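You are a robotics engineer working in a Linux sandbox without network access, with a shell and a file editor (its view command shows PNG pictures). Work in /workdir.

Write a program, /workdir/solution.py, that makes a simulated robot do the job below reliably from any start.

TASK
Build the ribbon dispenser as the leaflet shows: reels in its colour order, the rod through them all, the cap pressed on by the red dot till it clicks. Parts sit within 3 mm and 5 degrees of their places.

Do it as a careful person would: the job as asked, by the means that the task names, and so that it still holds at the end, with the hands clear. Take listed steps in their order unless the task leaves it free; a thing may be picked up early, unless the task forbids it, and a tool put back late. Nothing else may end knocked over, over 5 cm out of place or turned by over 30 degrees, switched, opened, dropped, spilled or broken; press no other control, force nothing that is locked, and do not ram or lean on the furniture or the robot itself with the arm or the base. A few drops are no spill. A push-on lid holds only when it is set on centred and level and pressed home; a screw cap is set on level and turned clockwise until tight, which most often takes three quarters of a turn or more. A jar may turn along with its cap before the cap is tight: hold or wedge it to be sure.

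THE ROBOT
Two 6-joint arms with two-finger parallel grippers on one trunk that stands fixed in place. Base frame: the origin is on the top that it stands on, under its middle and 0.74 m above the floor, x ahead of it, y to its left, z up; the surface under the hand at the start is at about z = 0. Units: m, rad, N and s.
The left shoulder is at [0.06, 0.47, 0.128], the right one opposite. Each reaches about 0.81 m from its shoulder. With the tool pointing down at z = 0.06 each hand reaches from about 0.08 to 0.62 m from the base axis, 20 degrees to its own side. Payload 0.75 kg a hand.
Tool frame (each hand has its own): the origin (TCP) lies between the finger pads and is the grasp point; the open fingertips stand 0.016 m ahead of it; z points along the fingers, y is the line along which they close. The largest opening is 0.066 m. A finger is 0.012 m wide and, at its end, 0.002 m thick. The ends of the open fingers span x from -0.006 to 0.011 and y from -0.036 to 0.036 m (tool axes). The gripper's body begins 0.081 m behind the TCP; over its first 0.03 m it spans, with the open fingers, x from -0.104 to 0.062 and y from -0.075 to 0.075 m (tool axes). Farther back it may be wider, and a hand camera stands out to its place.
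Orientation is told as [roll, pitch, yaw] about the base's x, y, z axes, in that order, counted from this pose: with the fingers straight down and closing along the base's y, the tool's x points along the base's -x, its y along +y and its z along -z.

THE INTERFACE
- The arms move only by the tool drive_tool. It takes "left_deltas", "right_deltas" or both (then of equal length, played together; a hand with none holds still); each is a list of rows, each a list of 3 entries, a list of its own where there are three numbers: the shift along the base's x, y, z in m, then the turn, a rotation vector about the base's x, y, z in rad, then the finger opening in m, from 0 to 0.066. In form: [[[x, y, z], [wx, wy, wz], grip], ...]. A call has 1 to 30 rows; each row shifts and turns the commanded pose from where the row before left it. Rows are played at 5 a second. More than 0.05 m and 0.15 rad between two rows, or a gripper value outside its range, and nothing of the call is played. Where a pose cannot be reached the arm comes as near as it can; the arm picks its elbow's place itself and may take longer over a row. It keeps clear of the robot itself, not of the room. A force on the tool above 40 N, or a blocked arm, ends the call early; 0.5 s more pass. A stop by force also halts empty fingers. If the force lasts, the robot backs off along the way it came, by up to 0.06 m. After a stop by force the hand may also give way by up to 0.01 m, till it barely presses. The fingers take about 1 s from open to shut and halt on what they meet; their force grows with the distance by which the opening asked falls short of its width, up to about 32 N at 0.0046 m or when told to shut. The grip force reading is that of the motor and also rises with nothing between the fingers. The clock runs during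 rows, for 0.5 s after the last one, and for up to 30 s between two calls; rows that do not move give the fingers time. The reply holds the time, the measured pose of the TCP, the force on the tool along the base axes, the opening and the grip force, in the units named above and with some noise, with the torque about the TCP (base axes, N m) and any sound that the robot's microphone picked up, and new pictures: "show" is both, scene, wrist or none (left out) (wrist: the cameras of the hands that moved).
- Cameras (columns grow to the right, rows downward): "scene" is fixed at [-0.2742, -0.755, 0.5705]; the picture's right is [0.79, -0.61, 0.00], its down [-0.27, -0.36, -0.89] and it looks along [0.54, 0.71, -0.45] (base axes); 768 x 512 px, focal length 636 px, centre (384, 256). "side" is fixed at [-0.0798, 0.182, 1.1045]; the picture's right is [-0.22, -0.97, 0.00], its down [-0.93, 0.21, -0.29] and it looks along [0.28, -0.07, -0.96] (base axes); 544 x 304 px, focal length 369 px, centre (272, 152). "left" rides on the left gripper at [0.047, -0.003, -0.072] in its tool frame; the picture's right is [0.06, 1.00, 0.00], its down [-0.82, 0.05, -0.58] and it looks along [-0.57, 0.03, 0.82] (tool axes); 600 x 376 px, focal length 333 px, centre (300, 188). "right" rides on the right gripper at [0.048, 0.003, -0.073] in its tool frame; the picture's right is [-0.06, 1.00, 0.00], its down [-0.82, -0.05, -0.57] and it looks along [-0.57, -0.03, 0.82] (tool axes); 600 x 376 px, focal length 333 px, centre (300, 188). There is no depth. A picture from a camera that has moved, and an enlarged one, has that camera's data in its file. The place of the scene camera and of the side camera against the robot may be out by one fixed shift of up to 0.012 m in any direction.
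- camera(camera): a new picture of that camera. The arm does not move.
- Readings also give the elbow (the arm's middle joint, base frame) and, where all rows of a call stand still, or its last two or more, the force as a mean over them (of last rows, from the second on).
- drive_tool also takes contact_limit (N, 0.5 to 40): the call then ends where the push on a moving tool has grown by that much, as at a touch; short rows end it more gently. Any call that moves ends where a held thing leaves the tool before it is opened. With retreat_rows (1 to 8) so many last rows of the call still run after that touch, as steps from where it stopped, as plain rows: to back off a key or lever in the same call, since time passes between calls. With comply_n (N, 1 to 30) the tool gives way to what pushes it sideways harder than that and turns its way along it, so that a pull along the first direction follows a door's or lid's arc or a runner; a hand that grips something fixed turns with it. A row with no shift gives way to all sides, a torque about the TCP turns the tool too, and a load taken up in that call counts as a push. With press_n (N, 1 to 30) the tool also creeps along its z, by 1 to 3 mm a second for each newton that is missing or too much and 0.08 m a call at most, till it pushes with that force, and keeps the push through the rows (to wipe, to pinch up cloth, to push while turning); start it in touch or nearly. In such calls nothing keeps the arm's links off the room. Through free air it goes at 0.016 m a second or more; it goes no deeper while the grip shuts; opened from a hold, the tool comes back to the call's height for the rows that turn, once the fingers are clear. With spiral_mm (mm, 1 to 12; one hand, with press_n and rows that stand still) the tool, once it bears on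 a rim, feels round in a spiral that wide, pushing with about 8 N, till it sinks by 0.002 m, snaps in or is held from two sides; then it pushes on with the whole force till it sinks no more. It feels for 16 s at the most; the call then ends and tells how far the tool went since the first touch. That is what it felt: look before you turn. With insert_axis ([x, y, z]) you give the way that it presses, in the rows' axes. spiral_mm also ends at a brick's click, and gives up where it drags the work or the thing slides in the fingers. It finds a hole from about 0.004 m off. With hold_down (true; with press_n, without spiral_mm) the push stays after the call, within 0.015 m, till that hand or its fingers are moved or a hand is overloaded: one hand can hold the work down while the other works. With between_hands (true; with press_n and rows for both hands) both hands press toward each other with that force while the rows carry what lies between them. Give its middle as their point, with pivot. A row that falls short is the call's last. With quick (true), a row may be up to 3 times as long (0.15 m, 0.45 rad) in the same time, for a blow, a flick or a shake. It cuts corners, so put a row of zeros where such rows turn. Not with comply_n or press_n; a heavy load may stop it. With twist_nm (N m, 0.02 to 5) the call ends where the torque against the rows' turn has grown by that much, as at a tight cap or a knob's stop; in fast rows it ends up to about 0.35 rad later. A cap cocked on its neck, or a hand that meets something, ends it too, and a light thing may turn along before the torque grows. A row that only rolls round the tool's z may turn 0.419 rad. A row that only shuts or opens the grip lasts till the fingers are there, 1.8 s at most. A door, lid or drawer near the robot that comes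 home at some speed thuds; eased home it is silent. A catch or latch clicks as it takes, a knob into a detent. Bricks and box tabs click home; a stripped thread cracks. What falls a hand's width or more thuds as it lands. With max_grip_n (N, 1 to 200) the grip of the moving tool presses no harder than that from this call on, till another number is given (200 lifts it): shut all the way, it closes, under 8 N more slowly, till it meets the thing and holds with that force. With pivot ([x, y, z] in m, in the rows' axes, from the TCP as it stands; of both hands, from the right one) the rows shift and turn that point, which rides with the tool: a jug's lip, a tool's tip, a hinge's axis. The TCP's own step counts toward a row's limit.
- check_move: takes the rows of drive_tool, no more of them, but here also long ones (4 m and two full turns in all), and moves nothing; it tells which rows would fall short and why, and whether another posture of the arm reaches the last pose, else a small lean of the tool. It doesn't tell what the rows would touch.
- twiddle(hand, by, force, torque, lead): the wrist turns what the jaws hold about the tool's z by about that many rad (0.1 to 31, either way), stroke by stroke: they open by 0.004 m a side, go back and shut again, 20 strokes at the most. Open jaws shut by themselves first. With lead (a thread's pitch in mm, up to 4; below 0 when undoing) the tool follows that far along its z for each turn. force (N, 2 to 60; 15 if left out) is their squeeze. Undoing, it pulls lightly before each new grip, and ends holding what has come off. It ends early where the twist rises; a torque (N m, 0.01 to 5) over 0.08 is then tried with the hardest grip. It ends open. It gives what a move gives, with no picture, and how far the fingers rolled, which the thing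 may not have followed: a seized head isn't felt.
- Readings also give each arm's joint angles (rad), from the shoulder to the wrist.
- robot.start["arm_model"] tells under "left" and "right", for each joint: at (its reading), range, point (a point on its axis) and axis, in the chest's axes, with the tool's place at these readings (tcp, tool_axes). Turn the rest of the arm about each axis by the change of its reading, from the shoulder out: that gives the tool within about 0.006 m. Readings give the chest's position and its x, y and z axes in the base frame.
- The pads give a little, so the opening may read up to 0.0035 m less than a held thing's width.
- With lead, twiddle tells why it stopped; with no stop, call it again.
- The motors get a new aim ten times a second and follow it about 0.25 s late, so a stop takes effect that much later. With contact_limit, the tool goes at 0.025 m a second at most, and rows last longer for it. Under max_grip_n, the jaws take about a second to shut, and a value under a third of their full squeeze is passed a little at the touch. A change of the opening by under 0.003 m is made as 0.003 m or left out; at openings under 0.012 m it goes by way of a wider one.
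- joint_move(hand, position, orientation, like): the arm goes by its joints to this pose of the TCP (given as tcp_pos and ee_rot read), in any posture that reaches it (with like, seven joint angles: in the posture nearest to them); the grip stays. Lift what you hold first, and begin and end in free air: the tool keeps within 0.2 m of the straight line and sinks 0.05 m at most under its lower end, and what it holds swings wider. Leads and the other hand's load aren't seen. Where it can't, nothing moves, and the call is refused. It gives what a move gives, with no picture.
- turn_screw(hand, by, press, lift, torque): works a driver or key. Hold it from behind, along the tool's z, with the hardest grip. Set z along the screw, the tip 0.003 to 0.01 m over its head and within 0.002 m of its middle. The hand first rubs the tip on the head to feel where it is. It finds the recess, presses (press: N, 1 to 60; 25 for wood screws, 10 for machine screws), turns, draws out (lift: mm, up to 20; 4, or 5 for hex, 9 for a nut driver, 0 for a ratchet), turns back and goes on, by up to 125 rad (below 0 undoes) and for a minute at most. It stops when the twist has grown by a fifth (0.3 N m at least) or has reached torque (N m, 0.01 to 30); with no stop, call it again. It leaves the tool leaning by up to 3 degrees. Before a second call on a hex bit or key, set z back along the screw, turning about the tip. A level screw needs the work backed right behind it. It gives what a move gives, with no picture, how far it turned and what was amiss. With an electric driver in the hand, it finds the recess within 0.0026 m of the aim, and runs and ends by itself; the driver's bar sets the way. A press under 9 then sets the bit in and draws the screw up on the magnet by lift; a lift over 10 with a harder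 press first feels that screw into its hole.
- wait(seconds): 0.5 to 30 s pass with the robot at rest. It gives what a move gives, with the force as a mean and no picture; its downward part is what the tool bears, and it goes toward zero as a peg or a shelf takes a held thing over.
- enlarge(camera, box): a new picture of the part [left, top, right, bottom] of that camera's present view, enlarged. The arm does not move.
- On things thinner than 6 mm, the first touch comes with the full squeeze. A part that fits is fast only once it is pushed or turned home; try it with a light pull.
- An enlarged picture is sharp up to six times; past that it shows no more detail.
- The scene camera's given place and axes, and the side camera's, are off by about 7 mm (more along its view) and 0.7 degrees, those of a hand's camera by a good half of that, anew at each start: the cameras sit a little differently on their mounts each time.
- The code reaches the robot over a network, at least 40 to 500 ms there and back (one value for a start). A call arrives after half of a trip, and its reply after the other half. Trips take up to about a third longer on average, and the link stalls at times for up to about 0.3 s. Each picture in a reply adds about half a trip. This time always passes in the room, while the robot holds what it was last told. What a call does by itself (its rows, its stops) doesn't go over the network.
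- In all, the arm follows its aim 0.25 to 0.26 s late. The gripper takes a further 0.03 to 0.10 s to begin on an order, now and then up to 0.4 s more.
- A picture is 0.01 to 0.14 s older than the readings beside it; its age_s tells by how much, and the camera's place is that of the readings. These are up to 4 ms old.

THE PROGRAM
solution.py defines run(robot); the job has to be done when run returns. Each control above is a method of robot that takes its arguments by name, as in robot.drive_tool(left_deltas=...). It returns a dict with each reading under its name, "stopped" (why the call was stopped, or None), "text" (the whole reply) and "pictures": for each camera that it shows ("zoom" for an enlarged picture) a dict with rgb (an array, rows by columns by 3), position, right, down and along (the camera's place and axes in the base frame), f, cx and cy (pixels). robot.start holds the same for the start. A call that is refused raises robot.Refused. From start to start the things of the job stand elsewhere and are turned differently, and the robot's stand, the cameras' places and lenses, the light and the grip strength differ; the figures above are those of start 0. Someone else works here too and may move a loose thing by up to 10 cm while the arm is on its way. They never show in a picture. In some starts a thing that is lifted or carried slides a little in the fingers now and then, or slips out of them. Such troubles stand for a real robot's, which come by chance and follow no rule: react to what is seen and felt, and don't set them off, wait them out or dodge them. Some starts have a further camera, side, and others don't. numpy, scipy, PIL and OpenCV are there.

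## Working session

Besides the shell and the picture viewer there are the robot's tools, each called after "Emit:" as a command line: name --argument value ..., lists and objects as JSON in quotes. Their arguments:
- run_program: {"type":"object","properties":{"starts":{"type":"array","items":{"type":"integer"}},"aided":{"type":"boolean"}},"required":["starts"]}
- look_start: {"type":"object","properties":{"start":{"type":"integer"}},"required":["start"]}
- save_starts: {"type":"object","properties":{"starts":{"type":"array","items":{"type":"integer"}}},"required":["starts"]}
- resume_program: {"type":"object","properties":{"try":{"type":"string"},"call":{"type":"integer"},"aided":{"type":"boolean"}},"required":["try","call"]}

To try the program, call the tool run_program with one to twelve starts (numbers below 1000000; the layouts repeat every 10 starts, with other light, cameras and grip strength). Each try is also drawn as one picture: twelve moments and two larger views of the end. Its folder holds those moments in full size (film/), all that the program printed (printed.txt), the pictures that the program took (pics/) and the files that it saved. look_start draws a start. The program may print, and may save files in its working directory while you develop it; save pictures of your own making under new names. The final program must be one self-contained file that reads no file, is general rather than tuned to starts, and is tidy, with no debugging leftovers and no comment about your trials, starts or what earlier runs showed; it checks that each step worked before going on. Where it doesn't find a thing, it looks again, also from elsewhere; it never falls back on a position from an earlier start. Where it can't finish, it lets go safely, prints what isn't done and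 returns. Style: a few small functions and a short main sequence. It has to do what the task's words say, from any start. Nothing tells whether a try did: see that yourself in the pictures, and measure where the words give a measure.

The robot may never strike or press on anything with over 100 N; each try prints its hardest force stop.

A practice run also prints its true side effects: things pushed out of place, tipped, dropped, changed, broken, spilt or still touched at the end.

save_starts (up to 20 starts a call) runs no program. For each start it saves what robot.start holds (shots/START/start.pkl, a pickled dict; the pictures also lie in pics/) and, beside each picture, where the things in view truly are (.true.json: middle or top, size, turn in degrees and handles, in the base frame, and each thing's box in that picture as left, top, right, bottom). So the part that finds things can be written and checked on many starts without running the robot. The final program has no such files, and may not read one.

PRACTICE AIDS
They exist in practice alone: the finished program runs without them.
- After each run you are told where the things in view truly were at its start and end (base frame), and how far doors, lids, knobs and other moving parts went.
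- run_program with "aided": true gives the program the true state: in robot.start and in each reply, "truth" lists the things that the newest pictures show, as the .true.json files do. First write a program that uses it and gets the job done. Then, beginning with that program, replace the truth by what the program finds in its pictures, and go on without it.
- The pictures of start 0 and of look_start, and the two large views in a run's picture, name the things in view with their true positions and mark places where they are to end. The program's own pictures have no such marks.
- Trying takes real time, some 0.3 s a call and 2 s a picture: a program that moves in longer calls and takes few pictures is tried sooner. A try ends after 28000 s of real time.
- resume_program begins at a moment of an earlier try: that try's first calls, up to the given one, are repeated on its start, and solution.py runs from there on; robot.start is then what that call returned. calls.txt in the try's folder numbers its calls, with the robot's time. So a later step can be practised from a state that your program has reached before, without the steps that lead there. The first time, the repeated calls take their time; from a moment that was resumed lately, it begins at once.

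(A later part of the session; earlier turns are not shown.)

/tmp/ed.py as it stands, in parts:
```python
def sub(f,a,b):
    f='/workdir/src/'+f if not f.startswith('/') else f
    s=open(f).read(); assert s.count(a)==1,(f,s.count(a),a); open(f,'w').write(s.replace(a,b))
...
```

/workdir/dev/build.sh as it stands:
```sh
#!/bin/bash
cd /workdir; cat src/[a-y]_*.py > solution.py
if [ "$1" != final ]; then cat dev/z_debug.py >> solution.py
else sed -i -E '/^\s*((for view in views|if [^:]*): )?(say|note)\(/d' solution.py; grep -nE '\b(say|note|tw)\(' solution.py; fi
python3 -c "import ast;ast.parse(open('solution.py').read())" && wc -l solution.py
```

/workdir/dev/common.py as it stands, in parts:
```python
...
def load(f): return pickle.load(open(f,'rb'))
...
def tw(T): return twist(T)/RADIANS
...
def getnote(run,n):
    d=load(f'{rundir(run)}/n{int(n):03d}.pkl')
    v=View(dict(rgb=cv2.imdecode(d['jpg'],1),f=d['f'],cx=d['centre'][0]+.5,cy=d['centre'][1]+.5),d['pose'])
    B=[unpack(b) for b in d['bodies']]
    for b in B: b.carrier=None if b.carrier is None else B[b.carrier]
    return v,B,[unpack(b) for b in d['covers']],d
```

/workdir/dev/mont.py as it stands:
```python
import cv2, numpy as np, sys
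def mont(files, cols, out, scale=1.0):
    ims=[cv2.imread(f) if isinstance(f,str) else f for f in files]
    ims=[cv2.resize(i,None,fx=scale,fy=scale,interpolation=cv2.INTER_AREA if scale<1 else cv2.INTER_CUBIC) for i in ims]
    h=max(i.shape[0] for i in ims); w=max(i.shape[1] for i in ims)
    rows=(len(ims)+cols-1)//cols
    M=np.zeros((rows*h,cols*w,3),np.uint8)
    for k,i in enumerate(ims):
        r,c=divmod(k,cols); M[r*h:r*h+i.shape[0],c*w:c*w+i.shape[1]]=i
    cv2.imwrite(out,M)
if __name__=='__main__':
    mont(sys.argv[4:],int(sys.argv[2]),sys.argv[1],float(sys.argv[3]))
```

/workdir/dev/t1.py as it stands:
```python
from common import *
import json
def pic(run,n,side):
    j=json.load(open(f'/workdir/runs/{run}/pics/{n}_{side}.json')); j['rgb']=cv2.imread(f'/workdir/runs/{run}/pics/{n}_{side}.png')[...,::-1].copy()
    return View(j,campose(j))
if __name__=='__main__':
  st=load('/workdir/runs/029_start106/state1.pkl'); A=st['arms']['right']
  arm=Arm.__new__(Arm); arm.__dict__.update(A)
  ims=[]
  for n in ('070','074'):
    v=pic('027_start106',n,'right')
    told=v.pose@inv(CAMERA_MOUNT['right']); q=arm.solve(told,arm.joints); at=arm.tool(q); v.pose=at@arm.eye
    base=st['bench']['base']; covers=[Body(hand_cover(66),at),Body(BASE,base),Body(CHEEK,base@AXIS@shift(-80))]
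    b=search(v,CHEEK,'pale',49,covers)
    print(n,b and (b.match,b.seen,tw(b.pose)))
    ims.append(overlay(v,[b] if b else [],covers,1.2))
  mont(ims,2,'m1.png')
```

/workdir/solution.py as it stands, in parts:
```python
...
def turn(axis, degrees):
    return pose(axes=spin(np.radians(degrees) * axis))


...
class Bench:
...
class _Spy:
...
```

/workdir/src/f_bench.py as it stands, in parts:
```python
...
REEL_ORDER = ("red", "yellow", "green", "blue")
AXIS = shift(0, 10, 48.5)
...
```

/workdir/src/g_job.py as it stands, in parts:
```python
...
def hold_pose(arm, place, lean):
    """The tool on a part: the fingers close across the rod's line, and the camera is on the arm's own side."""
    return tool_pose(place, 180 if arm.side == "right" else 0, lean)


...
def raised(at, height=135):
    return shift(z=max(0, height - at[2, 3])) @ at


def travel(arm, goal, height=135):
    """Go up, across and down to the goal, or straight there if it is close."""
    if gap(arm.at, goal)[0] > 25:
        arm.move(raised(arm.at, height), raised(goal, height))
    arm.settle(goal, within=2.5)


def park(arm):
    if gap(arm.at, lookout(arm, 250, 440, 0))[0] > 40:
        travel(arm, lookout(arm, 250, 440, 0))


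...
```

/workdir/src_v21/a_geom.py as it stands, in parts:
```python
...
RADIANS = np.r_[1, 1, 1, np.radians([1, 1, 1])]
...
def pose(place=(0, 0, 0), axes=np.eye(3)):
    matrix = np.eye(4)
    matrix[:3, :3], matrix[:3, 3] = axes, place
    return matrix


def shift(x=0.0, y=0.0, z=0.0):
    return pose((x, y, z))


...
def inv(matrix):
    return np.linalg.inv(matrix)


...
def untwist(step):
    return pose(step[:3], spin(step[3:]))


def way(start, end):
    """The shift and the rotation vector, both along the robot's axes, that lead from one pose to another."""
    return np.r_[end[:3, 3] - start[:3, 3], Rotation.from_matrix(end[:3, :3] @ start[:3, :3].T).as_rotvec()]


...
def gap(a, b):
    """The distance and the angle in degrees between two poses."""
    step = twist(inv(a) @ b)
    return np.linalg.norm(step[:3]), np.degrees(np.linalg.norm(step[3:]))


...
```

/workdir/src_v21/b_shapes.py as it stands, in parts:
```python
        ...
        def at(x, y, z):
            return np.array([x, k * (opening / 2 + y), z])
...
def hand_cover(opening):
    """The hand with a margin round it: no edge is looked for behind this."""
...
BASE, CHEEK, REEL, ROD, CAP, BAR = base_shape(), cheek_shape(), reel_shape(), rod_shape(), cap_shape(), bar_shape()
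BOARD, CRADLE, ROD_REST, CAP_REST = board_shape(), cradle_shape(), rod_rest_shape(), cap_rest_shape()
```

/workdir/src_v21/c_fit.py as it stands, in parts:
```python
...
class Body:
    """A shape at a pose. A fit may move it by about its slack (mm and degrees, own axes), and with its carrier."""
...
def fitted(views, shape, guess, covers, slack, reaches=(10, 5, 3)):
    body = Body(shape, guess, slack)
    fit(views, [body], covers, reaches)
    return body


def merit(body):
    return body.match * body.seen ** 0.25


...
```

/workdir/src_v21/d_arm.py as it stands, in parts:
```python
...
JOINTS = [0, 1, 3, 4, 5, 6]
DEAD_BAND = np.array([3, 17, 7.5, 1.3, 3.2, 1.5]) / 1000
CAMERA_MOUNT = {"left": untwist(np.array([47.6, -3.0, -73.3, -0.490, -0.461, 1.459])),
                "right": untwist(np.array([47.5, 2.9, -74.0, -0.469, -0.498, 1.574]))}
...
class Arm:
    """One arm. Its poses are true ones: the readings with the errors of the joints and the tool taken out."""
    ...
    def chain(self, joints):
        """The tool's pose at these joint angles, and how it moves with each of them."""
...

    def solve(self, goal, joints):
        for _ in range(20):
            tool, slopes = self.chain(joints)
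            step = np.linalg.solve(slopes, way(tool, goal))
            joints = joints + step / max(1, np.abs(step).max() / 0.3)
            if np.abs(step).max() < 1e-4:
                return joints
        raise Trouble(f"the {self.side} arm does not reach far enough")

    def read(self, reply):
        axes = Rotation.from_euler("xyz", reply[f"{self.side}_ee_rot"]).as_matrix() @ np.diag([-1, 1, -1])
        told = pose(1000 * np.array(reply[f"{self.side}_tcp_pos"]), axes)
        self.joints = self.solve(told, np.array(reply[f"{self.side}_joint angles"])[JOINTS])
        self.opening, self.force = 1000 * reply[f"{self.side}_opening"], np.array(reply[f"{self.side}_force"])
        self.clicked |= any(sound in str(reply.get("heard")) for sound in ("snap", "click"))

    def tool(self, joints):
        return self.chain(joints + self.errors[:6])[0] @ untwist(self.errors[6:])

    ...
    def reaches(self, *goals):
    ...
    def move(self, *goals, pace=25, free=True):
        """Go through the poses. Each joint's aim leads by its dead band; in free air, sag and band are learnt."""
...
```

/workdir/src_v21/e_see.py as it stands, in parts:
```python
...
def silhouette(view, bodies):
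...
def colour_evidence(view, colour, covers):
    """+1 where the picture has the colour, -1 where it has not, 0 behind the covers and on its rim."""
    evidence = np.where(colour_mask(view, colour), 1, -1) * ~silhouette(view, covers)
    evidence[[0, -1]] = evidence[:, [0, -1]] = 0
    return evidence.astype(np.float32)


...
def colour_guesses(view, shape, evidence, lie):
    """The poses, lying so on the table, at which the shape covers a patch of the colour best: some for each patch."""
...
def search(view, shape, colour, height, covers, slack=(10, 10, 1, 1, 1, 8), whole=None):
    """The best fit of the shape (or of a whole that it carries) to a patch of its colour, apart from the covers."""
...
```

```bash
cd /workdir; grep -n -A40 "STEP 9" runs/029_start108/log.txt | cut -c1-260 | head -60; cat dev/reachtest.py; grep -h "hold (0, 0, 13.5)" runs/02[69]*/log.txt | cut -d']' -f2 | sort | uniq -c
```

```text
383:[c405 t709 p111] STEP 9 call 405
384-[c410 t723 p111] helper left 45 [-72.84 154.83 170.09]
385-[c413 t729 p115] #135 rest ['BOARD 0.88/257 [ 0.2  0.1  0.4 -0.1 -0.1  0. ]']
386-[c413 t729 p115] #136 guide bar ['BAR 0.92/126 [ 0.2 -1.5 -0.1 -2.8 -0.   0.1]']
387-[c414 t729 p115] hold (0, 0, 13.5) 5 0 margin 10
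388-[c418 t739 p116] #137 pick guide bar [-0.4  1.4 -3.9  0.2 -0.2 -0.1] z 21.7 ['BAR 0.90/121 [ 9.6  1.4 15.8  0.2 -0.2 -0.1]']
389-[c426 t754 p116] grip 17.1 [-0.12  0.28  0.13 -0.15 -0.13 -0.09]
390-[c433 t768 p127] #138 sight [ 0.8  2.4 -1.1  0.8 -0.4 -0.5] ['BASE 0.73/154 [ 0.2  0.4  0.2  0.4 -0.2 -0.3]', 'CHEEK 0.99/48', 'CHEEK 1.00/5', 'REEL 0.89/73', 'REEL 0.83/67', 'REEL 0.93/30', 'REEL 0.03/0', 'ROD 0.86/41', 'CAP 0.00/0']
391-[c433 t768 p127]    learn left [ 1.63  1.95 -1.61  0.55 -0.42 -0.62] chi 8.85
392-[c434 t768 p127] #139 sight [ 1.5 -0.2 -0.2 -0.4  0.2  0.4] ['BASE 0.92/42 [ 1.5 -0.2 -0.2 -0.4  0.2  0.4]', 'CHEEK 0.00/0', 'CHEEK 0.00/0', 'REEL 0.00/0', 'REEL 0.99/44', 'REEL 0.51/337', 'REEL 0.00/0', 'ROD 0.76/7', 'CAP 0.00/0']
393-[c434 t768 p127]    learn right [ 2.13  0.96 -1.62  0.22 -0.24 -0.12] chi 6.49
394-[c434 t768 p130] #140 measure guide bar [ 1.8 -0.1  3.4 -1.7 -0.3 -0.2] ['BAR 0.89/202 [ 1.8 -0.1  3.4 -1.7 -0.3 -0.2]']
395-[c434 t768 p130] #141 measure guide bar [ 1.8 -0.1  3.4 -1.7 -0.3 -0.2] ['BAR 0.89/202 [ 1.8 -0.1  3.4 -1.7 -0.3 -0.2]']
396-[c434 t768 p130]    truth guide bar est-true [ 4.33 -3.26 -2.01] yaw -76.0 tilt 0 est pitch 0.64
397-[c439 t790 p141] #142 sight [-0.8  1.1 -0.6 -0.1 -0.3 -0.3] ['BASE 0.79/90 [-0.3  0.9 -0.7 -0.1  0.1  0.1]', 'CHEEK 0.99/47', 'CHEEK 0.00/0', 'REEL 0.89/89', 'REEL 0.91/71', 'REEL 0.40/0', 'REEL 0.00/0', 'ROD 0.86/40', 'CAP 0.00/0']
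398-[c439 t790 p141]    learn left [ 1.04  1.64 -2.15  0.13 -0.57 -0.44] chi 5.55
399-[c440 t790 p141] #143 sight [ 0.1 -0.7  1.1  0.2  0.7  0.1] ['BASE 0.97/104 [ 0.1 -0.7  1.1  0.2  0.7  0.1]', 'CHEEK 0.98/48', 'CHEEK 0.00/0', 'REEL 0.93/21', 'REEL 0.00/0', 'REEL 0.68/189', 'REEL 0.00/0', 'ROD 1.00/13', 'CAP 0.00/0']
400-[c440 t790 p141]    learn right [ 0.68  0.6  -0.81  0.33  0.08 -0.29] chi 5.73
401-[c440 t790 p141] #144 measure guide bar [ 0.5 -0.  -0.4  0.   0.5 -0.1] ['BAR 0.90/189 [ 0.5 -0.  -0.4  0.   0.5 -0.1]']
402-[c440 t790 p141] #145 measure guide bar [ 0.5 -0.  -0.4  0.   0.5 -0.1] ['BAR 0.90/189 [ 0.5 -0.  -0.4  0.   0.5 -0.1]']
403-[c440 t790 p141]    truth guide bar est-true [ 4.52 -2.67 -0.61] yaw -76.0 tilt 2 est pitch -0.33
404-[c440 t790 p141] line up guide bar [ 0.  0. 17.] [ 1.34 -0.25 -1.69 -0.16  0.25  0.04] in hand [  3.14   0.12  10.24 178.16   0.6   -7.51]
405-[c448 t813 p153] #146 sight [-0.1  0.9 -1.3 -0.2 -0.5  0.1] ['BASE 0.79/91 [-0.   1.  -0.6 -0.2  0.   0.1]', 'CHEEK 0.99/48', 'CHEEK 0.00/0', 'REEL 0.90/83', 'REEL 0.89/64', 'REEL 0.00/0', 'REEL 0.00/0', 'ROD 0.86/40', 'CAP 0.00/0']
406-[c448 t813 p153]    learn left [ 0.11  1.09 -2.    0.14 -0.47 -0.06] chi 3.2
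407-[c449 t813 p153] #147 sight [ 0.1 -1.   2.5  0.1  0.3 -0.1] ['BASE 0.95/64 [ 0.1 -1.   2.5  0.1  0.3 -0.1]', 'CHEEK 0.98/46', 'CHEEK 0.00/0', 'REEL 1.00/15', 'REEL 0.96/2', 'REEL 0.90/189', 'REEL 0.00/0', 'ROD 1.00/8', 'CAP 0.00/0']
408-[c449 t813 p153]    learn right [ 0.18 -0.09  0.68  0.29 -0.17 -0.11] chi 1.45
409-[c449 t813 p156] #148 measure guide bar [ 0.5 -0.1  0.2 -1.6  0.2 -0. ] ['BAR 0.87/187 [ 0.5 -0.1  0.2 -1.6  0.2 -0. ]']
410-[c449 t813 p156] #149 measure guide bar [ 0.5 -0.1  0.2 -1.6  0.2 -0. ] ['BAR 0.87/187 [ 0.5 -0.1  0.2 -1.6  0.2 -0. ]']
411-[c449 t813 p156]    truth guide bar est-true [ 4.81 -2.36 -0.57] yaw -76.0 tilt 2 est pitch -0.38
412-[c449 t813 p156] line up guide bar [ 0.  0. 17.] [ 0.21 -0.6  -1.01 -1.74  0.54 -0.14] in hand [  3.62   0.25  10.02 176.54   0.72  -7.19]
413-[c452 t831 p167] #150 sight [-0.   0.4 -1.9 -0.3 -0.5 -0.2] ['BASE 0.78/88 [ 0.   1.1 -0.4 -0.2 -0.1  0.1]', 'CHEEK 0.98/47', 'CHEEK 0.00/0', 'REEL 0.86/81', 'REEL 0.91/60', 'REEL 0.00/0', 'REEL 0.00/0', 'ROD 0.86/40', 'CAP 0.00/0']
414-[c452 t831 p167]    learn left [ 0.04  0.39 -1.29  0.01 -0.69 -0.23] chi 2.23
415-[c453 t831 p167] #151 sight [ 0.2  0.4 -0.5  0.7  0.4  0.1] ['BASE 0.92/101 [ 0.2  0.4 -0.5  0.7  0.4  0.1]', 'CHEEK 0.96/44', 'CHEEK 0.00/0', 'REEL 0.86/10', 'REEL 0.88/3', 'REEL 0.49/222', 'REEL 0.00/0', 'ROD 0.86/11', 'CAP 0.00/0']
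416-[c453 t831 p167]    learn right [ 0.22  0.77 -1.68  0.73 -0.32 -0.07] chi 13.49
417-[c453 t831 p170] #152 measure guide bar [-2.1  0.2 -0.5  2.6 -0.6  0. ] ['BAR 0.86/191 [-2.1  0.2 -0.5  2.6 -0.6  0. ]']
418-[c453 t831 p170] #153 measure guide bar [-2.1  0.2 -0.5  2.6 -0.6  0. ] ['BAR 0.86/191 [-2.1  0.2 -0.5  2.6 -0.6  0. ]']
419-[c453 t831 p170]    truth guide bar est-true [ 4.96 -1.16 -0.99] yaw -76.0 tilt 4 est pitch 0.84
420-[c453 t831 p170] line up guide bar [ 0.  0. 17.] [-2.03 -0.54  2.03  2.11 -0.52 -0.04] in hand [  1.57   0.06  10.7  179.11   0.53  -8.32]
421-[c454 t847 p170] enter guide bar [-1.44 -1.13  8.63  0.14  0.22  0.19] [-0.6 -2.5 -2. ]
422-[c455 t847 p170] #154 sight [-0.1  0.5 -0.2 -0.3 -0.3  0.2] ['BASE 0.84/101 [-0.3  0.6 -0.7 -0.2  0.1 -0. ]', 'CHEEK 0.97/47', 'CHEEK 0.00/0', 'REEL 0.91/92', 'REEL 0.91/59', 'REEL 0.40/0', 'REEL 0.00/0', 'ROD 0.86/40', 'CAP 0.00/0']
423-[c455 t847 p170]    learn left [ 0.05  0.82 -1.67  0.39 -0.57  0.15] chi 2.39
def run(robot):
    import glob
    robot=_Spy(robot); bench=Bench(robot); rng=np.random.default_rng(SEED); U=rng.uniform
    errs=[_pickle.load(open(f,'rb')) for f in sorted(glob.glob('/workdir/runs/02[13]_*/moves.pkl'))]
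    global say
    said=[]
    def say(*a): said.append(a)
    def flat(x,y,z,yaw): return shift(x,y,z)@turn(Z,yaw)
    def far(T,arm): return np.linalg.norm((T[:3,3]-arm.pivots[0])[:2])
    for k in range(40):
        M=errs[rng.integers(len(errs))]
        for arm in (bench.left,bench.right):
            m=[m for m in M if m['side']==arm.side and m['at'][2,3]<80][-1]; arm.errors,arm.sag=m['err'],m['sag']
        while True:
            by=U(-95,70); base=flat(U(138,215),by,0,U(-122,-57))
            board=flat(U(175,320),by-U(200,320),0,U(-124,-57)); cradle=flat(U(165,320),by+U(180,325),0,U(-120,-58))
            P=[board@shift(x,0,49) for x in (-95,-35)]+[cradle@shift(x,0,38) for x in (-90,-30,30,90)]
            P+=[flat(U(0,115),U(165,260),24,U(-122,-58))@shift(-81.5),flat(U(-10,145),U(-330,-170),20,U(-125,-55)),board@shift(65,0,24)]
            A=[bench.right]*2+[bench.left]*5+[bench.right]*2
            if min(far(T@shift(52*(i==6)),a) for i,(T,a) in enumerate(zip(P,A)))>148: break
        bench.base=base; out=[]
        order=rng.permutation(4); P[2:6]=[P[2+i] for i in order]
        for part,T,arm in zip(bench.parts,P,A):
            part.pose=T; said.clear()
            try:
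                choose_hold(bench,arm,part); s=said[-1]
                if (s[1],s[2],s[3])!=part.holds[0] or s[5]!=10: out.append(f'{part.name[:3]} d{far(T,arm):.0f} l{s[2]} r{s[3]} m{s[5]}')
            except Trouble:
                out.append(f'FAIL {part.name} {tw(T).round()[[0,1,5]]} d{far(T,arm):.0f} '+str([a[1][28:120] for a in said[-2:]]))
        for arm,x in ((bench.left,-119),(bench.right,123)):
            tips=base@AXIS@hold_pose(arm,(x,0,-2),30)@shift(2.4,0,-16)
            if not arm.reaches(tips@shift(z=-50),tips): out.append('FAIL back '+arm.side)
        for arm in (bench.left,bench.right):
            target,distance,height,yaws=POSTS[arm.side]
            if not any(np.linalg.norm(g[:2,3]-MAST)>130 and arm.reaches(g) for g in (base@shift(*target)@turn(Z,yaw)@tool_pose((-distance,0,height),0,10) for yaw in yaws)): out.append('FAIL post '+arm.side)
        print(k,tw(base).round()[[0,1,5]],'; '.join(out),flush=True)
      1  hold (0, 0, 13.5) -10 -13 margin 10
      2  hold (0, 0, 13.5) -5 -13 margin 10
      3  hold (0, 0, 13.5) -5 0 margin 10
      1  hold (0, 0, 13.5) 12 -13 margin 10
      2  hold (0, 0, 13.5) 12 0 margin 10
      5  hold (0, 0, 13.5) 5 -13 margin 10
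      3  hold (0, 0, 13.5) 5 -26 margin 10
     23  hold (0, 0, 13.5) 5 0 margin 10
```

```bash
cd /workdir/dev; python3 t1.py
```

```text
070 None
074 (np.float64(0.9368483928575042), np.float64(31.83434405591109), array([385.57,  93.48,  49.39,   0.42,   0.7 , -31.3 ]))
```

```bash
cd /workdir; grep -n "check_move" runs/027_start108/calls.txt | tail -40 | cut -c1-400 | head -12; cat runs/027_start108/printed.txt | tail; cd dev; python3 - <<'E'
from common import *
st=load('/workdir/runs/029_start108/state9.pkl'); print(tw(st['bench']['base']), st['arms']['right']['errors'], st['arms']['right']['sag'])
for f in sorted(glob.glob('/workdir/runs/02[69]*/state9.pkl')):
    st=load(f); a=Arm.__new__(Arm); a.__dict__.update(st['arms']['right']); b=st['bench']['base']
    T=b@shift(0,-39,27)@hold_pose(a,(0,0,13.5),5)
    q=a.solve(T@inv(untwist(a.errors[6:])),np.array([1.2,0.5,1.2,0,1.5,0.]))-a.errors[:6]+a.sag
    print(f[-22:-11],tw(b)[[0,1,5]],T[:3,3],way(T,a.chain(q)[0])/RADIANS)
E
```

```text
563:563 786.4 s check_move
564:564 786.6 s check_move
565:565 786.8 s check_move
566:566 787.1 s check_move
569:569 789.7 s check_move
570:570 789.9 s check_move
571:571 790.1 s check_move
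572:572 790.3 s check_move
573:573 790.5 s check_move
574:574 790.7 s check_move
575:575 790.9 s check_move
576:576 791.1 s check_move
Trouble with the red reel: the red reel is not in its place
Trouble with the guide bar: the guide bar is out of reach
Trouble with the guide bar: the guide bar is out of reach
Trouble with the guide bar: the guide bar is out of reach
Trouble with the guide bar: the guide bar is out of reach
Trouble with the guide bar: the guide bar is out of reach
Not done: guide bar
[146.35  16.75  -0.48  -0.19   0.12 -76.16] [-0.01 -0.01  0.01  0.01 -0.    0.05  2.68  0.09 -1.1  -0.01 -0.    0.  ] [ 0.01 -0.    0.02 -0.02 -0.06  0.02]
026_start40 [203.59  26.19 -95.58] [165.06  29.88  40.33] [-4.05  8.29  4.97  2.16  1.14 -5.5 ]
026_start41 [174.98 -89.59 -89.03] [136.15 -90.3   40.58] [-2.47 12.6  -4.41  3.98 -2.3   4.03]
026_start42 [ 143.78  -49.09 -108.36] [106.95 -36.98  40.47] [  2.75   5.49 -11.1    0.21  -3.01  -0.4 ]
026_start43 [179.34 -64.54 -62.66] [144.76 -82.44  39.87] [-3.67  4.79 -8.96  1.08 -2.55 -1.92]
026_start44 [171.55 -55.11 -74.58] [134.15 -65.54  40.76] [-1.79 11.47  2.97  2.07 -2.54 -0.58]
026_start45 [199.36 -46.34 -57.71] [166.57 -67.13  40.08] [-0.13  7.86 -8.83  2.19 -4.24  5.14]
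026_start47 [205.94 -47.53 -84.75] [167.14 -51.17  40.39] [-5.09  7.05 -2.87  1.98  0.85 -2.89]
026_start48 [147.05  17.95 -76.72] [109.2    8.95  40.49] [-2.93  4.98 -1.23  0.13 -2.12  3.73]
026_start49 [ 201.01   56.13 -101.88] [163.08  64.07  40.39] [ 4.69  5.31 -0.54  1.3  -1.22 -1.87]
026_start50 [204.87  29.31 -94.99] [166.12  32.71  40.37] [-6.34  8.83  7.09  2.23  1.22 -5.2 ]
026_start51 [175.79 -89.75 -88.91] [136.87 -90.55  40.53] [-0.69 12.05  1.64  3.07 -1.44  3.49]
026_start52 [ 142.58  -46.24 -106.9 ] [105.33 -34.94  40.07] [  3.94   7.16 -10.55   0.92  -2.6   -0.48]
29_start102 [ 141.57  -46.61 -106.99] [104.37 -35.36  40.71] [ 4.94  6.55 -8.48  0.75 -2.47 -0.54]
29_start106 [176.24  57.4  -87.73] [137.35  55.79  40.47] [ 0.91 10.86 -2.92  2.22 -2.28 -0.  ]
29_start108 [146.35  16.75 -76.16] [108.62   7.47  40.16] [-6.07  8.46 -8.82  1.53 -2.68  4.05]
```

View /workdir/dev/m1.png

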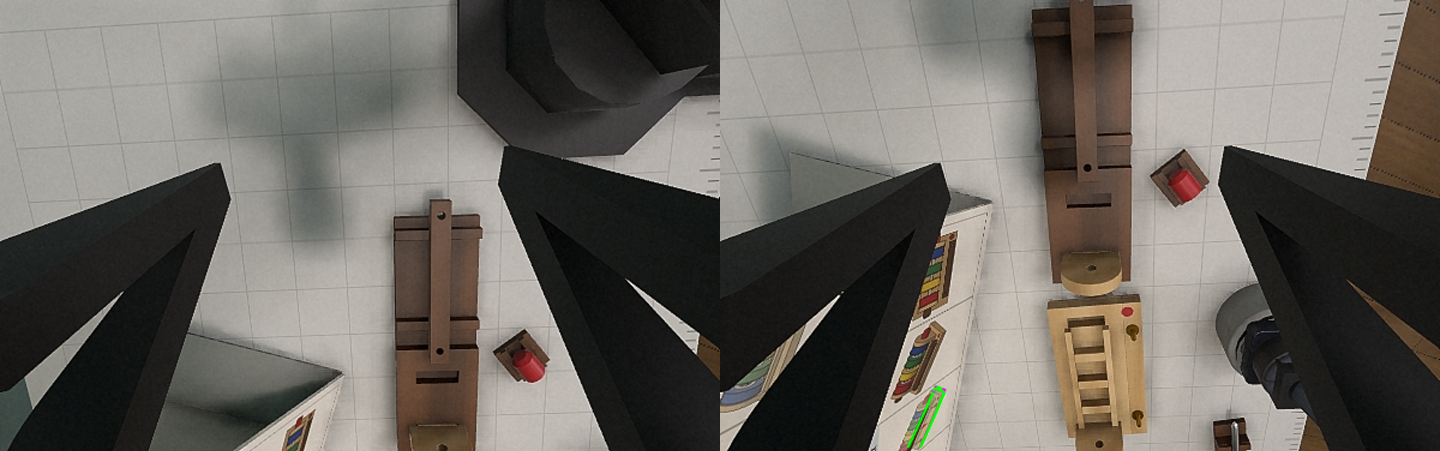

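```bash
cd /workdir/dev; cat > t3.py <<'E'
from t1 import *
st=load('/workdir/runs/029_start106/state1.pkl'); A=st['arms']['right']
arm=Arm.__new__(Arm); arm.__dict__.update(A)
v=pic('027_start106','074','right')
told=v.pose@inv(CAMERA_MOUNT['right']); q=arm.solve(told,arm.joints); at=arm.tool(q); v.pose=at@arm.eye
base=st['bench']['base']; covers=[Body(hand_cover(66),at),Body(BASE,base),Body(CHEEK,base@AXIS@shift(-80))]
ev=colour_evidence(v,'pale',covers)
G=colour_guesses(v,CHEEK,ev,shift(z=49))
for g in G:
    b=fitted([v],CHEEK,g,covers,(10,10,1,1,1,8),(16,10,5,3)); print(tw(g),tw(b.pose),round(b.match,2),round(b.seen),round(merit(b),2))
im=np.ascontiguousarray(v.rgb[...,::-1]).copy(); im[ev>0]=(0,255,0); im[ev==0]//=2
mont([cv2.resize(im,None,fx=1.5,fy=1.5)],1,'m1.png')
print(tw(st['parts'][1]['pose']) if st['parts'][1]['pose'] is not None else None)
E
python3 t3.py; grep -n "cheek" ../runs/029_start106/log.txt | head -8 | cut -c1-200;  grep -hE "#[0-9]+ (cheek|cap|rod|guide bar|[a-z]+ reel) \['" ../runs/02[369]*/log.txt | sed -E "s/.*\['([A-Z]+) ([0-9.]+)\/([0-9]+).*/\1 \3 \2/" | sort -k1,1 -k2,2n | awk '{a[$1]=a[$1]" "$2"/"$3} END{for(k in a) print k, a[k]}'
```

```text
[180.7  -95.28  49.    -0.    -0.   -90.  ] [182.1  -99.79  48.96   0.09  -0.09 -90.83] 0.86 62 2.41
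[184.44 -94.5   49.     0.     0.    70.  ] [191.54 -89.98  49.04  -0.58   0.36  73.55] 0.54 66 1.54
[179.3  -94.72  49.     0.     0.    90.  ] [182.1  -99.78  48.94  -0.09  -0.12  89.19] 0.86 62 2.41
[ 180.56 -100.5    49.     -0.     -0.   -110.  ] [ 191.75 -101.01   49.07    0.54   -0.02 -106.21] 0.53 65 1.51
[ 180.75 -100.02   49.      0.      0.    -70.  ] [181.89 -99.6   48.92   0.46   0.1  -89.99] 0.87 61 2.43
[179.25 -94.98  49.     0.     0.   110.  ] [181.71 -93.97  48.99   0.71   0.01 104.24] 0.6 65 1.7
[184.64 -84.34  49.     0.     0.    50.  ] [187.4  -82.8   48.93   0.18  -0.1   49.16] 0.45 63 1.28
[ 185.36  -85.66   49.     -0.     -0.   -130.  ] [ 192.82  -84.18   49.09   -0.18   -0.7  -125.25] 0.54 63 1.51
[360.59   0.47  49.     0.     0.   -30.  ] [361.32   3.28  48.85  -0.25  -0.95 -28.58] 0.94 39 2.35
[395.59 110.47  49.     0.     0.   -30.  ] [393.72 107.5   49.15   0.12   0.37 -31.58] 0.96 33 2.32
[364.41   4.53  49.     0.     0.   150.  ] [361.39   3.39  48.79  -1.28   0.33 151.39] 0.94 39 2.35
[374.41  74.53  49.     0.     0.   150.  ] [384.89  92.49  49.46   0.58  -0.15 149.63] 0.93 51 2.49
[375.59  75.47  49.     0.     0.   -30.  ] [384.91  92.53  49.45   0.12   0.44 -30.39] 0.93 51 2.49
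[394.41 109.53  49.     0.     0.   150.  ] [386.67  95.65  49.02   0.53  -0.36 149.51] 0.96 44 2.47
[385.59  95.47  49.     0.     0.   -30.  ] [385.53  93.65  49.19   0.23   0.42 -30.38] 0.95 51 2.54
[354.41 -10.47  49.     0.     0.   150.  ] [361.18   3.05  49.    -1.3    0.32 151.42] 0.94 39 2.35
[ -90.24 -189.28   49.      0.      0.     40.  ] [ -88.77 -186.34   49.03   -0.     -0.1    29.54] 0.39 49 1.03
[ -89.89 -190.75   49.     -0.     -0.   -150.  ] [ -83.05 -191.64   48.99   -0.17   -0.32 -164.36] 0.37 55 0.99
[ -74.64 -195.66   49.     -0.     -0.   -130.  ] [ -81.9  -190.66   49.13    0.25    0.12 -144.27] 0.41 57 1.12
[ -80.28 -205.7    49.      0.      0.    180.  ] [ -83.85 -187.35   49.05    0.23   -0.1   179.73] 0.41 52 1.1
[ -75.36 -199.34   49.      0.      0.     50.  ] [ -82.5  -190.14   49.12    0.09   -0.22   35.13] 0.41 57 1.12
[ -89.5  -204.44   49.      0.      0.    -20.  ] [ -83.9  -184.7    49.07    0.45   -0.25   -3.08] 0.42 49 1.1
[ -89.98 -184.25   49.      0.      0.     20.  ] [ -84.06 -186.22   48.96   -0.53   -0.07    0.91] 0.41 51 1.09
[ -84.72 -184.3    49.      0.      0.      0.  ] [ -84.09 -185.41   49.01    0.03   -0.21   -0.64] 0.41 50 1.09
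None
9:[c18 t41 p5] #5 cheek ['CHEEK 0.90/72 [ 0.1 -0.1  0.1  0.1 -0.3 -0.4]']
10:[c18 t41 p6] #6 cheek ['CHEEK 0.60/12 [11.1 -2.2 -0.   0.   0.  -2.9]']
12:[c24 t53 p6] #7 pick cheek [ 3.8  0.5  0.4 -0.2 -0.4 -0.4] z 49.4 ['CHEEK 0.81/184 [ 3.8  0.5  0.4 -0.2 -0.4 -0.4]']
16:[c38 t82 p7] #9 measure cheek [ 0.3 -0.   0.2  0.3 -0.7  0.5] ['CHEEK 0.89/213 [ 0.3 -0.   0.2  0.3 -0.7  0.5]']
17:[c38 t82 p7]    truth dispenser cheek est-true [-1.59 -1.19 -0.02] yaw -87.0 tilt 1 est pitch 0.53
20:[c40 t85 p8] #11 measure cheek [-0.  -0.   0.  -0.1 -0.2 -0.7] ['CHEEK 0.88/214 [-0.  -0.   0.  -0.1 -0.2 -0.7]']
21:[c40 t85 p8]    truth dispenser cheek est-true [-2.   -0.18 -0.51] yaw -88.0 tilt 0 est pitch 0.27
22:[c40 t85 p8] line up cheek [-1.  0. 22.] [ 0.22 -0.75 -1.2  -0.23  0.14 -0.63] in hand [  -0.87    0.05   -3.14 -176.78   -0.22   32.64]
BAR  90/0.88 91/0.92 93/0.86 93/0.87 93/0.94 95/0.85 97/0.91 99/0.92 101/0.98 120/0.85 124/0.98 126/0.92 126/0.95 127/0.97 128/0.87 128/0.92 129/0.83 131/0.92 133/0.86 133/0.92
ROD  116/0.94 116/0.96 117/0.93 122/0.91 122/0.95 122/0.97 125/0.92 125/0.98 126/0.96 128/0.79 128/0.89 128/0.90 129/0.78 129/0.97 131/0.85 131/0.95 132/0.92 132/0.94 133/0.96 137/0.95
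CHEEK  12/0.60 19/0.89 26/0.84 38/0.89 55/0.94 57/0.83 57/0.95 58/0.82 58/0.85 58/0.92 58/0.96 59/0.91 60/0.79 60/0.84 60/0.90 60/0.93 60/0.96 61/0.83 61/0.86 61/0.93 62/0.80 62/0.81 62/0.88 62/0.97 63/0.91 63/0.97 64/0.77 64/0.89 65/0.74 66/0.84 67/0.85 67/0.86 67/0.91 68/0.78 68/0.81 68/0.84 68/0.90 69/0.85 71/0.90 72/0.78 72/0.90 72/0.90
REEL  63/0.87 85/0.93 86/0.99 88/0.95 89/0.93 94/0.81 97/0.77 97/0.77 98/0.83 98/0.86 99/0.74 101/0.80 116/0.95 117/0.96 118/0.83 118/0.88 118/0.95 118/0.97 118/0.97 119/0.92 119/0.93 119/0.95 119/0.98 119/0.99 119/1.00 120/0.95 120/0.97 120/1.00 121/0.83 121/0.90 121/0.93 121/0.94 121/0.94 121/0.97 121/0.97 121/0.97 121/0.99 122/0.92 122/0.95 122/0.97 122/0.98 122/0.99 122/0.99 122/0.99 123/0.93 123/0.95 123/0.99 123/1.00 124/0.93 124/0.95 124/0.97 124/0.99 124/0.99 124/1.00 124/1.00 125/0.91 125/0.95 125/0.98 125/0.98 125/0.99 126/0.90 126/0.91 126/0.96 126/0.98 126/0.99 126/1.00 127/0.95 127/0.97 127/0.97 127/0.98 127/0.99 127/1.00 128/0.95 128/0.98 129/0.99 131/0.89 131/0.97 132/0.92 132/0.99 132/0.99
CAP  27/0.91 28/0.92 28/0.94 29/0.92 29/0.92 29/0.93 30/0.89 30/0.90 30/0.93 30/0.96 30/0.96 31/0.93 32/0.92 34/0.92 36/0.87 37/0.78 37/0.84 37/0.91 38/0.86 40/0.94
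```

View /workdir/dev/m1.png

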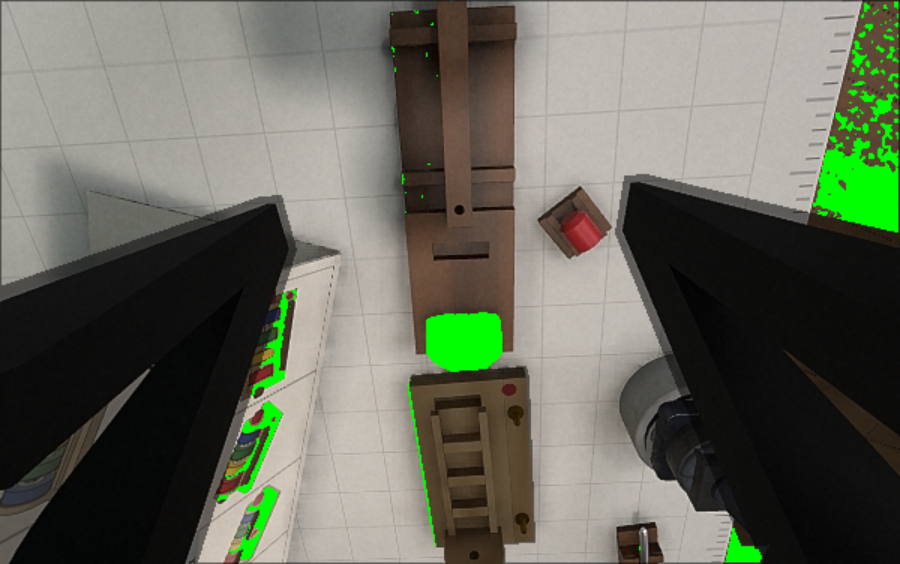

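```bash
cd /workdir/dev; cat > t4.py <<'E'
from t1 import *
import re,collections
def fill(view,body,ev):
    e=ev[silhouette(view,[body])]; return (e>0).sum()/max(1,(e!=0).sum())
out=collections.defaultdict(list)
for run in sorted(glob.glob('/workdir/runs/02[369]*')):
    for l in open(run+'/log.txt'):
        m=re.search(r"#(\d+) (base|rest|cheek|cap|[a-z]+ reel) \['(\w+) ([\d.]+)/(\d+)",l)
        if m and float(m[4])>0.7:
            v,B,C,d=getnote(run,m[1]); c={'base':'pale','rest':'dark','cheek':'pale','cap':'red'}.get(m[2],m[2].split()[0])
            out[m[2],m[3]].append(round(fill(v,B[0],colour_evidence(v,c,C)),2))
for k,v in out.items(): print(k,np.sort(v))
st=load('/workdir/runs/029_start106/state1.pkl'); A=st['arms']['right']
arm=Arm.__new__(Arm); arm.__dict__.update(A)
v=pic('027_start106','074','right')
told=v.pose@inv(CAMERA_MOUNT['right']); q=arm.solve(told,arm.joints); at=arm.tool(q); v.pose=at@arm.eye
base=st['bench']['base']; covers=[Body(hand_cover(66),at),Body(BASE,base),Body(CHEEK,base@AXIS@shift(-80))]
ev=colour_evidence(v,'pale',covers)
for g in colour_guesses(v,CHEEK,ev,shift(z=49))[:16]:
    b=fitted([v],CHEEK,g,covers,(10,10,1,1,1,8),(16,10,5,3)); print(tw(b.pose),round(b.match,2),round(b.seen),round(merit(b),2),round(fill(v,b,ev),2))
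E
python3 t4.py
```

```text
('base', 'None') [0.95 0.95 0.95 0.96 0.96 0.96 0.96 0.96 0.96 0.96 0.96 0.96 0.96 0.96 0.96 0.96 0.96 0.96 0.96 0.96 0.96 0.96 0.96 0.97 0.97 0.97 0.97 0.97 0.97 0.97 0.97 0.97 0.97 0.97 0.97 0.97 0.97
 0.98 0.98 0.98]
('cheek', 'CHEEK') [0.85 0.85 0.85 0.86 0.87 0.87 0.87 0.88 0.88 0.89 0.89 0.89 0.9  0.9  0.91 0.91 0.91 0.92 0.92 0.92 0.92 0.92 0.92 0.93 0.93 0.93 0.93 0.93 0.93 0.93 0.94 0.94 0.94 0.96 0.97 0.97 0.97
 0.98 0.98 0.98 0.99]
('red reel', 'REEL') [0.56 0.65 0.66 0.67 0.79 0.79 0.81 0.81 0.82 0.83 0.83 0.84 0.84 0.85 0.86 0.87 0.87 0.87 0.88 0.89]
('yellow reel', 'REEL') [0.86 0.87 0.87 0.87 0.87 0.87 0.88 0.89 0.89 0.9  0.91 0.91 0.93 0.94 0.95 0.96 0.97 0.97 0.98 0.98]
('green reel', 'REEL') [0.4  0.52 0.54 0.59 0.59 0.6  0.6  0.6  0.6  0.63 0.64 0.65 0.65 0.65 0.66 0.67 0.67 0.69 0.69 0.69]
('blue reel', 'REEL') [0.69 0.71 0.71 0.71 0.72 0.72 0.73 0.73 0.74 0.75 0.77 0.77 0.82 0.82 0.83 0.86 0.87 0.89 0.91 0.91]
('rest', 'ROD_REST') [0.67 0.68 0.69 0.7  0.7  0.7  0.72 0.72 0.72 0.72 0.72 0.72 0.73 0.73 0.73 0.73 0.73 0.74 0.74 0.76]
('cap', 'CAP') [0.74 0.78 0.87 0.88 0.92 0.94 0.96 0.97 0.97 0.97 0.97 0.97 0.98 0.98 0.98 0.99 0.99 0.99 1.   1.  ]
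('rest', 'BOARD') [0.89 0.93 0.93 0.93 0.94 0.95 0.95 0.95 0.95 0.95 0.95 0.96 0.96 0.96 0.96 0.97 0.97 0.97 0.97 0.98]
[182.1  -99.79  48.96   0.09  -0.09 -90.83] 0.86 62 2.41 0.91
[191.54 -89.98  49.04  -0.58   0.36  73.55] 0.54 66 1.54 0.79
[182.1  -99.78  48.94  -0.09  -0.12  89.19] 0.86 62 2.41 0.92
[ 191.75 -101.01   49.07    0.54   -0.02 -106.21] 0.53 65 1.51 0.76
[181.89 -99.6   48.92   0.46   0.1  -89.99] 0.87 61 2.43 0.92
[181.71 -93.97  48.99   0.71   0.01 104.24] 0.6 65 1.7 0.94
[187.4  -82.8   48.93   0.18  -0.1   49.16] 0.45 63 1.28 0.91
[ 192.82  -84.18   49.09   -0.18   -0.7  -125.25] 0.54 63 1.51 0.77
[361.32   3.28  48.85  -0.25  -0.95 -28.58] 0.94 39 2.35 0.48
[393.72 107.5   49.15   0.12   0.37 -31.58] 0.96 33 2.32 0.59
[361.39   3.39  48.79  -1.28   0.33 151.39] 0.94 39 2.35 0.48
[384.89  92.49  49.46   0.58  -0.15 149.63] 0.93 51 2.49 0.56
[384.91  92.53  49.45   0.12   0.44 -30.39] 0.93 51 2.49 0.56
[386.67  95.65  49.02   0.53  -0.36 149.51] 0.96 44 2.47 0.6
[385.53  93.65  49.19   0.23   0.42 -30.38] 0.95 51 2.54 0.58
[361.18   3.05  49.    -1.3    0.32 151.42] 0.94 39 2.35 0.48
```

```bash
cd /workdir/dev; nproc; cat > t5.py <<'E'
import os; os.environ['OMP_NUM_THREADS']='1'; os.environ['OPENBLAS_NUM_THREADS']='1'
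from t1 import *
import re,collections,multiprocessing
cv2.setNumThreads(1)
def fill(view,body,ev):
    e=ev[silhouette(view,[body])]; return (e>0).sum()/max(1,(e!=0).sum())
def job(a):
    run,n=a; v,B,C,d=getnote(run,n); out=[]
    T=d['truth']; T=T['things'] if isinstance(T,dict) else T
    C=C[:2]
    kinds=[('cheek',CHEEK,'pale',49),('cap',CAP,'red',20),('board',BOARD,'dark',0)] if v.pose[1,3]<0 else [(c,REEL,c,38) for c in REEL_ORDER]+[('rodrest',ROD_REST,'dark',0)]
    for name,sh,c,h in kinds:
        ev=colour_evidence(v,c,C); seen=[]
        for g in colour_guesses(v,sh,ev,shift(z=h)):
            b=fitted([v],sh,g,C,(10,10,1,1,1,8),(16,10,5,3))
            if b.match>0.68 and b.seen>22 and b.pose[0,3]>338 and all(gap(b.pose,s)[0]>10 for s in seen):
                seen.append(b.pose); out.append(f"{run[-12:]} {n} {name} {b.pose[:2,3].round()} m{b.match:.2f} s{b.seen:.0f} f{fill(v,b,ev):.2f}")
    return out
jobs=[]
for run in sorted(glob.glob('/workdir/runs/02[69]*')):
    last=None
    for l in open(run+'/log.txt'):
        m=re.search(r"\[c(\d+).*#(\d+) (base|rest|cheek|cap|[a-z]+ reel) \[",l)
        if m and m[1]!=last: jobs.append((run,m[2])); last=m[1]
print(len(jobs))
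with multiprocessing.Pool(os.cpu_count()) as p:
    for o in p.imap(job,jobs):
        for l in o: print(l)
E
time timeout 560 python3 t5.py
```

```text
2
112
/026_start42 20 green [342.  20.] m0.97 s123 f0.67
/026_start45 2 cheek [ 341. -215.] m0.75 s52 f0.92
/026_start47 2 cheek [378. 122.] m0.89 s42 f0.61
/026_start52 30 green [341.  20.] m0.98 s119 f0.65
029_start102 30 green [342.  20.] m0.99 s118 f0.67
029_start106 2 cheek [360.  16.] m0.94 s39 f0.50
029_start106 2 cheek [346. -12.] m0.71 s60 f0.41
029_start106 2 cheek [384. 110.] m0.96 s43 f0.61
029_start106 2 cheek [369.  81.] m0.70 s34 f0.44
real	1m10.265s
user	2m7.633s
sys	0m9.169s
```

```bash
cd /workdir; python3 - <<'E'
exec(open('/tmp/ed.py').read())
sub('d_arm.py','''    def solve(self, goal, joints):
        for _ in range(20):
''','''    def solve(self, goal, joints):
        joints = np.maximum(joints, BENT)
        for _ in range(20):
''')
sub('d_arm.py','''DEAD_BAND = ''','''BENT = np.array([-np.inf, -np.inf, 0.45, -np.inf, -np.inf, -np.inf])
DEAD_BAND = ''')
sub('d_arm.py','''        self.joints = self.solve(told, np.array(reply[f"{self.side}_joint angles"])[JOINTS])
''','''        self.joints = np.array(reply[f"{self.side}_joint angles"])[JOINTS]
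        with suppress(Trouble):
            self.joints = self.solve(told, self.joints)
''')
sub('g_job.py','''        arm.move(raised(arm.at, height), raised(goal, height))
''','''        arm.move(*[raised(arm.at, height)] * (arm.at[2, 3] < height), raised(goal, height))
''')
E
sed -i 's/arm.move(\*\[raised(arm.at, height)\] \* (arm.at\[2, 3\] < height), raised(goal, height))/XX/' src/g_job.py
python3 - <<'E'
exec(open('/tmp/ed.py').read())
sub('g_job.py','''        XX
''','''        climb = [raised(arm.at, height)] if arm.at[2, 3] < height else []
        arm.move(*climb, raised(goal, height))
''')
E
dev/build.sh; cat >> solution.py <<'E'
def run(robot):
    robot=_Spy(robot); bench=Bench(robot); arm=bench.right
    global say
    said=[]
    def say(*a): said.append(a)
    park(arm)
    for yaw,y in ((-76,8),(-107,-35),(-90,0),(-60,-20)):
      for z in (40,48,85):
        out=[]
        for lean in (-10,5,20,33):
            lo,hi=50,130
            while hi-lo>2.5:
                x=(lo+hi)/2
                g=shift(x,y,z)@turn(Z,yaw)@hold_pose(arm,(0,0,0),lean)
                if arm.reaches(shift(60,0,60)@g,g): hi=x
                else: lo=x
            out.append(f'l{lean}: {hi:.0f}')
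        print(yaw,y,z,*out,said[-1][1][:200] if said else '',flush=True)
E
```

```text
1373 solution.py
```

Emit:
run_program --starts '[104]' --aided true

```text
start 104: the program ran to its end; ended at 100 s after 244 calls; force stops 0; side effects: none; picture: runs/031_start104/film.png
truly, at the start (base frame, m): dispenser base middle [0.173, -0.049, 0.018], turned -73.0 degrees; dispenser cheek middle [0.267, -0.218, 0.043], turned -98.0 degrees; dispenser cheek middle [0.258, -0.277, 0.043], turned -98.0 degrees; red satin reel middle [0.178, 0.183, 0.038], turned -75.0 degrees; yellow satin reel middle [0.147, 0.299, 0.038], turned -75.0 degrees; green satin reel middle [0.193, 0.125, 0.038], turned -75.0 degrees; blue satin reel middle [0.162, 0.241, 0.038], turned -75.0 degrees; guide bar middle [0.244, -0.376, 0.024], turned -98.0 degrees; reel rod middle [0.028, 0.206, 0.024], turned 24.0 degrees; red rod cap middle [0.075, -0.286, 0.02], turned 73.0 degrees; leaflet middle [0.467, -0.025, 0.133], turned -81.0 degrees; orange overlock cone middle [0.53, 0.455, 0.051], turned -90.0 degrees; teal overlock cone middle [0.55, 0.53, 0.051], turned -90.0 degrees; parts board middle [0.253, -0.312, 0.009], turned -98.0 degrees; reel cradle middle [0.17, 0.212, 0.008], turned -75.0 degrees; cap rest middle [0.075, -0.286, 0.006], turned -107.0 degrees
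truly, at the end (base frame, m): dispenser base middle [0.173, -0.049, 0.018], turned -73.0 degrees; dispenser cheek middle [0.267, -0.218, 0.043], turned -98.0 degrees; dispenser cheek middle [0.258, -0.277, 0.043], turned -98.0 degrees; red satin reel middle [0.178, 0.183, 0.038], turned -75.0 degrees; yellow satin reel middle [0.147, 0.299, 0.038], turned -75.0 degrees; green satin reel middle [0.193, 0.125, 0.038], turned -75.0 degrees; blue satin reel middle [0.162, 0.241, 0.038], turned -75.0 degrees; guide bar middle [0.244, -0.376, 0.024], turned -98.0 degrees; reel rod middle [0.028, 0.206, 0.024], turned 24.0 degrees; red rod cap middle [0.075, -0.286, 0.02], turned 73.0 degrees; orange overlock cone middle [0.53, 0.455, 0.051], turned -90.0 degrees; parts board middle [0.253, -0.312, 0.009], turned -98.0 degrees; teal overlock cone middle [0.55, 0.53, 0.051], turned -90.0 degrees; cap rest middle [0.075, -0.286, 0.006], turned -107.0 degrees; reel cradle middle [0.17, 0.212, 0.008], turned -75.0 degrees
pose from here; it does with the tool turned by [-0.436,
-76 8 85 l-10: 85 l5: 82 l20: 82 l33: 80 right hand would fall short: row 2 (row 2: the arm would meet the robot's body; short by 0.005 m and 0.0 rad; no clear posture reaches the last pose from here; it does with the tool turned by [-0.105,
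-107 -35 40 l-10: 95 l5: 95 l20: 95 l33: 98 right hand would fall short: row 2 (row 2: the arm would meet the robot's body; short by 0.005 m and 0.0 rad; no clear posture reaches the last pose from here; it does with the tool turned by [0.122, 
-107 -35 48 l-10: 90 l5: 90 l20: 92 l33: 95 right hand would fall short: row 2 (row 2: the arm would meet the robot's body; short by 0.005 m and 0.0 rad; no clear posture reaches the last pose from here; it does with the tool turned by [-0.279,
-107 -35 85 l-10: 72 l5: 72 l20: 70 l33: 72 right hand would fall short: row 2 (row 2: the arm would meet the robot's body; short by 0.004 m and 0.0 rad; no clear posture reaches the last pose from here; it does with the tool turned by [0.052, 
-90 0 40 l-10: 105 l5: 105 l20: 105 l33: 102 right hand would fall short: row 2 (row 2: the arm would meet the robot's body; short by 0.005 m and 0.0 rad; no clear posture reaches the last pose from here; it does with the tool turned by [0.0, 0.
-90 0 48 l-10: 100 l5: 100 l20: 100 l33: 100 right hand would fall short: row 2 (row 2: the arm would meet the robot's body; short by 0.005 m and 0.0 rad; no clear posture reaches the last pose from here; it does with the tool turned by [-0.384,
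-90 0 85 l-10: 82 l5: 82 l20: 82 l33: 82 right hand would fall short: row 2 (row 2: the arm would meet the robot's body; short by 0.005 m and 0.0 rad; no clear posture reaches the last pose from here; it does with the tool turned by [0.0, 0.
-60 -20 40 l-10: 98 l5: 82 l20: 82 l33: 82 right hand would fall short: row 2 (row 2: the arm would meet the robot's body; short by 0.004 m and 0.0 rad; no clear posture reaches the last pose from here; it does with the tool turned by [-0.227,
-60 -20 48 l-10: 92 l5: 80 l20: 82 l33: 82 right hand would fall short: row 2 (row 2: the arm would meet the robot's body; short by 0.004 m and 0.0 rad; no clear posture reaches the last pose from here; it does with the tool turned by [-0.227,
-60 -20 85 l-10: 60 l5: 52 l20: 52 l33: 52 right hand would fall short: row 2 (row 2: the arm would meet the robot's body; short by 0.005 m and 0.0 rad; no clear posture reaches the last pose from here; it does with the tool turned by [0.07, 0
```

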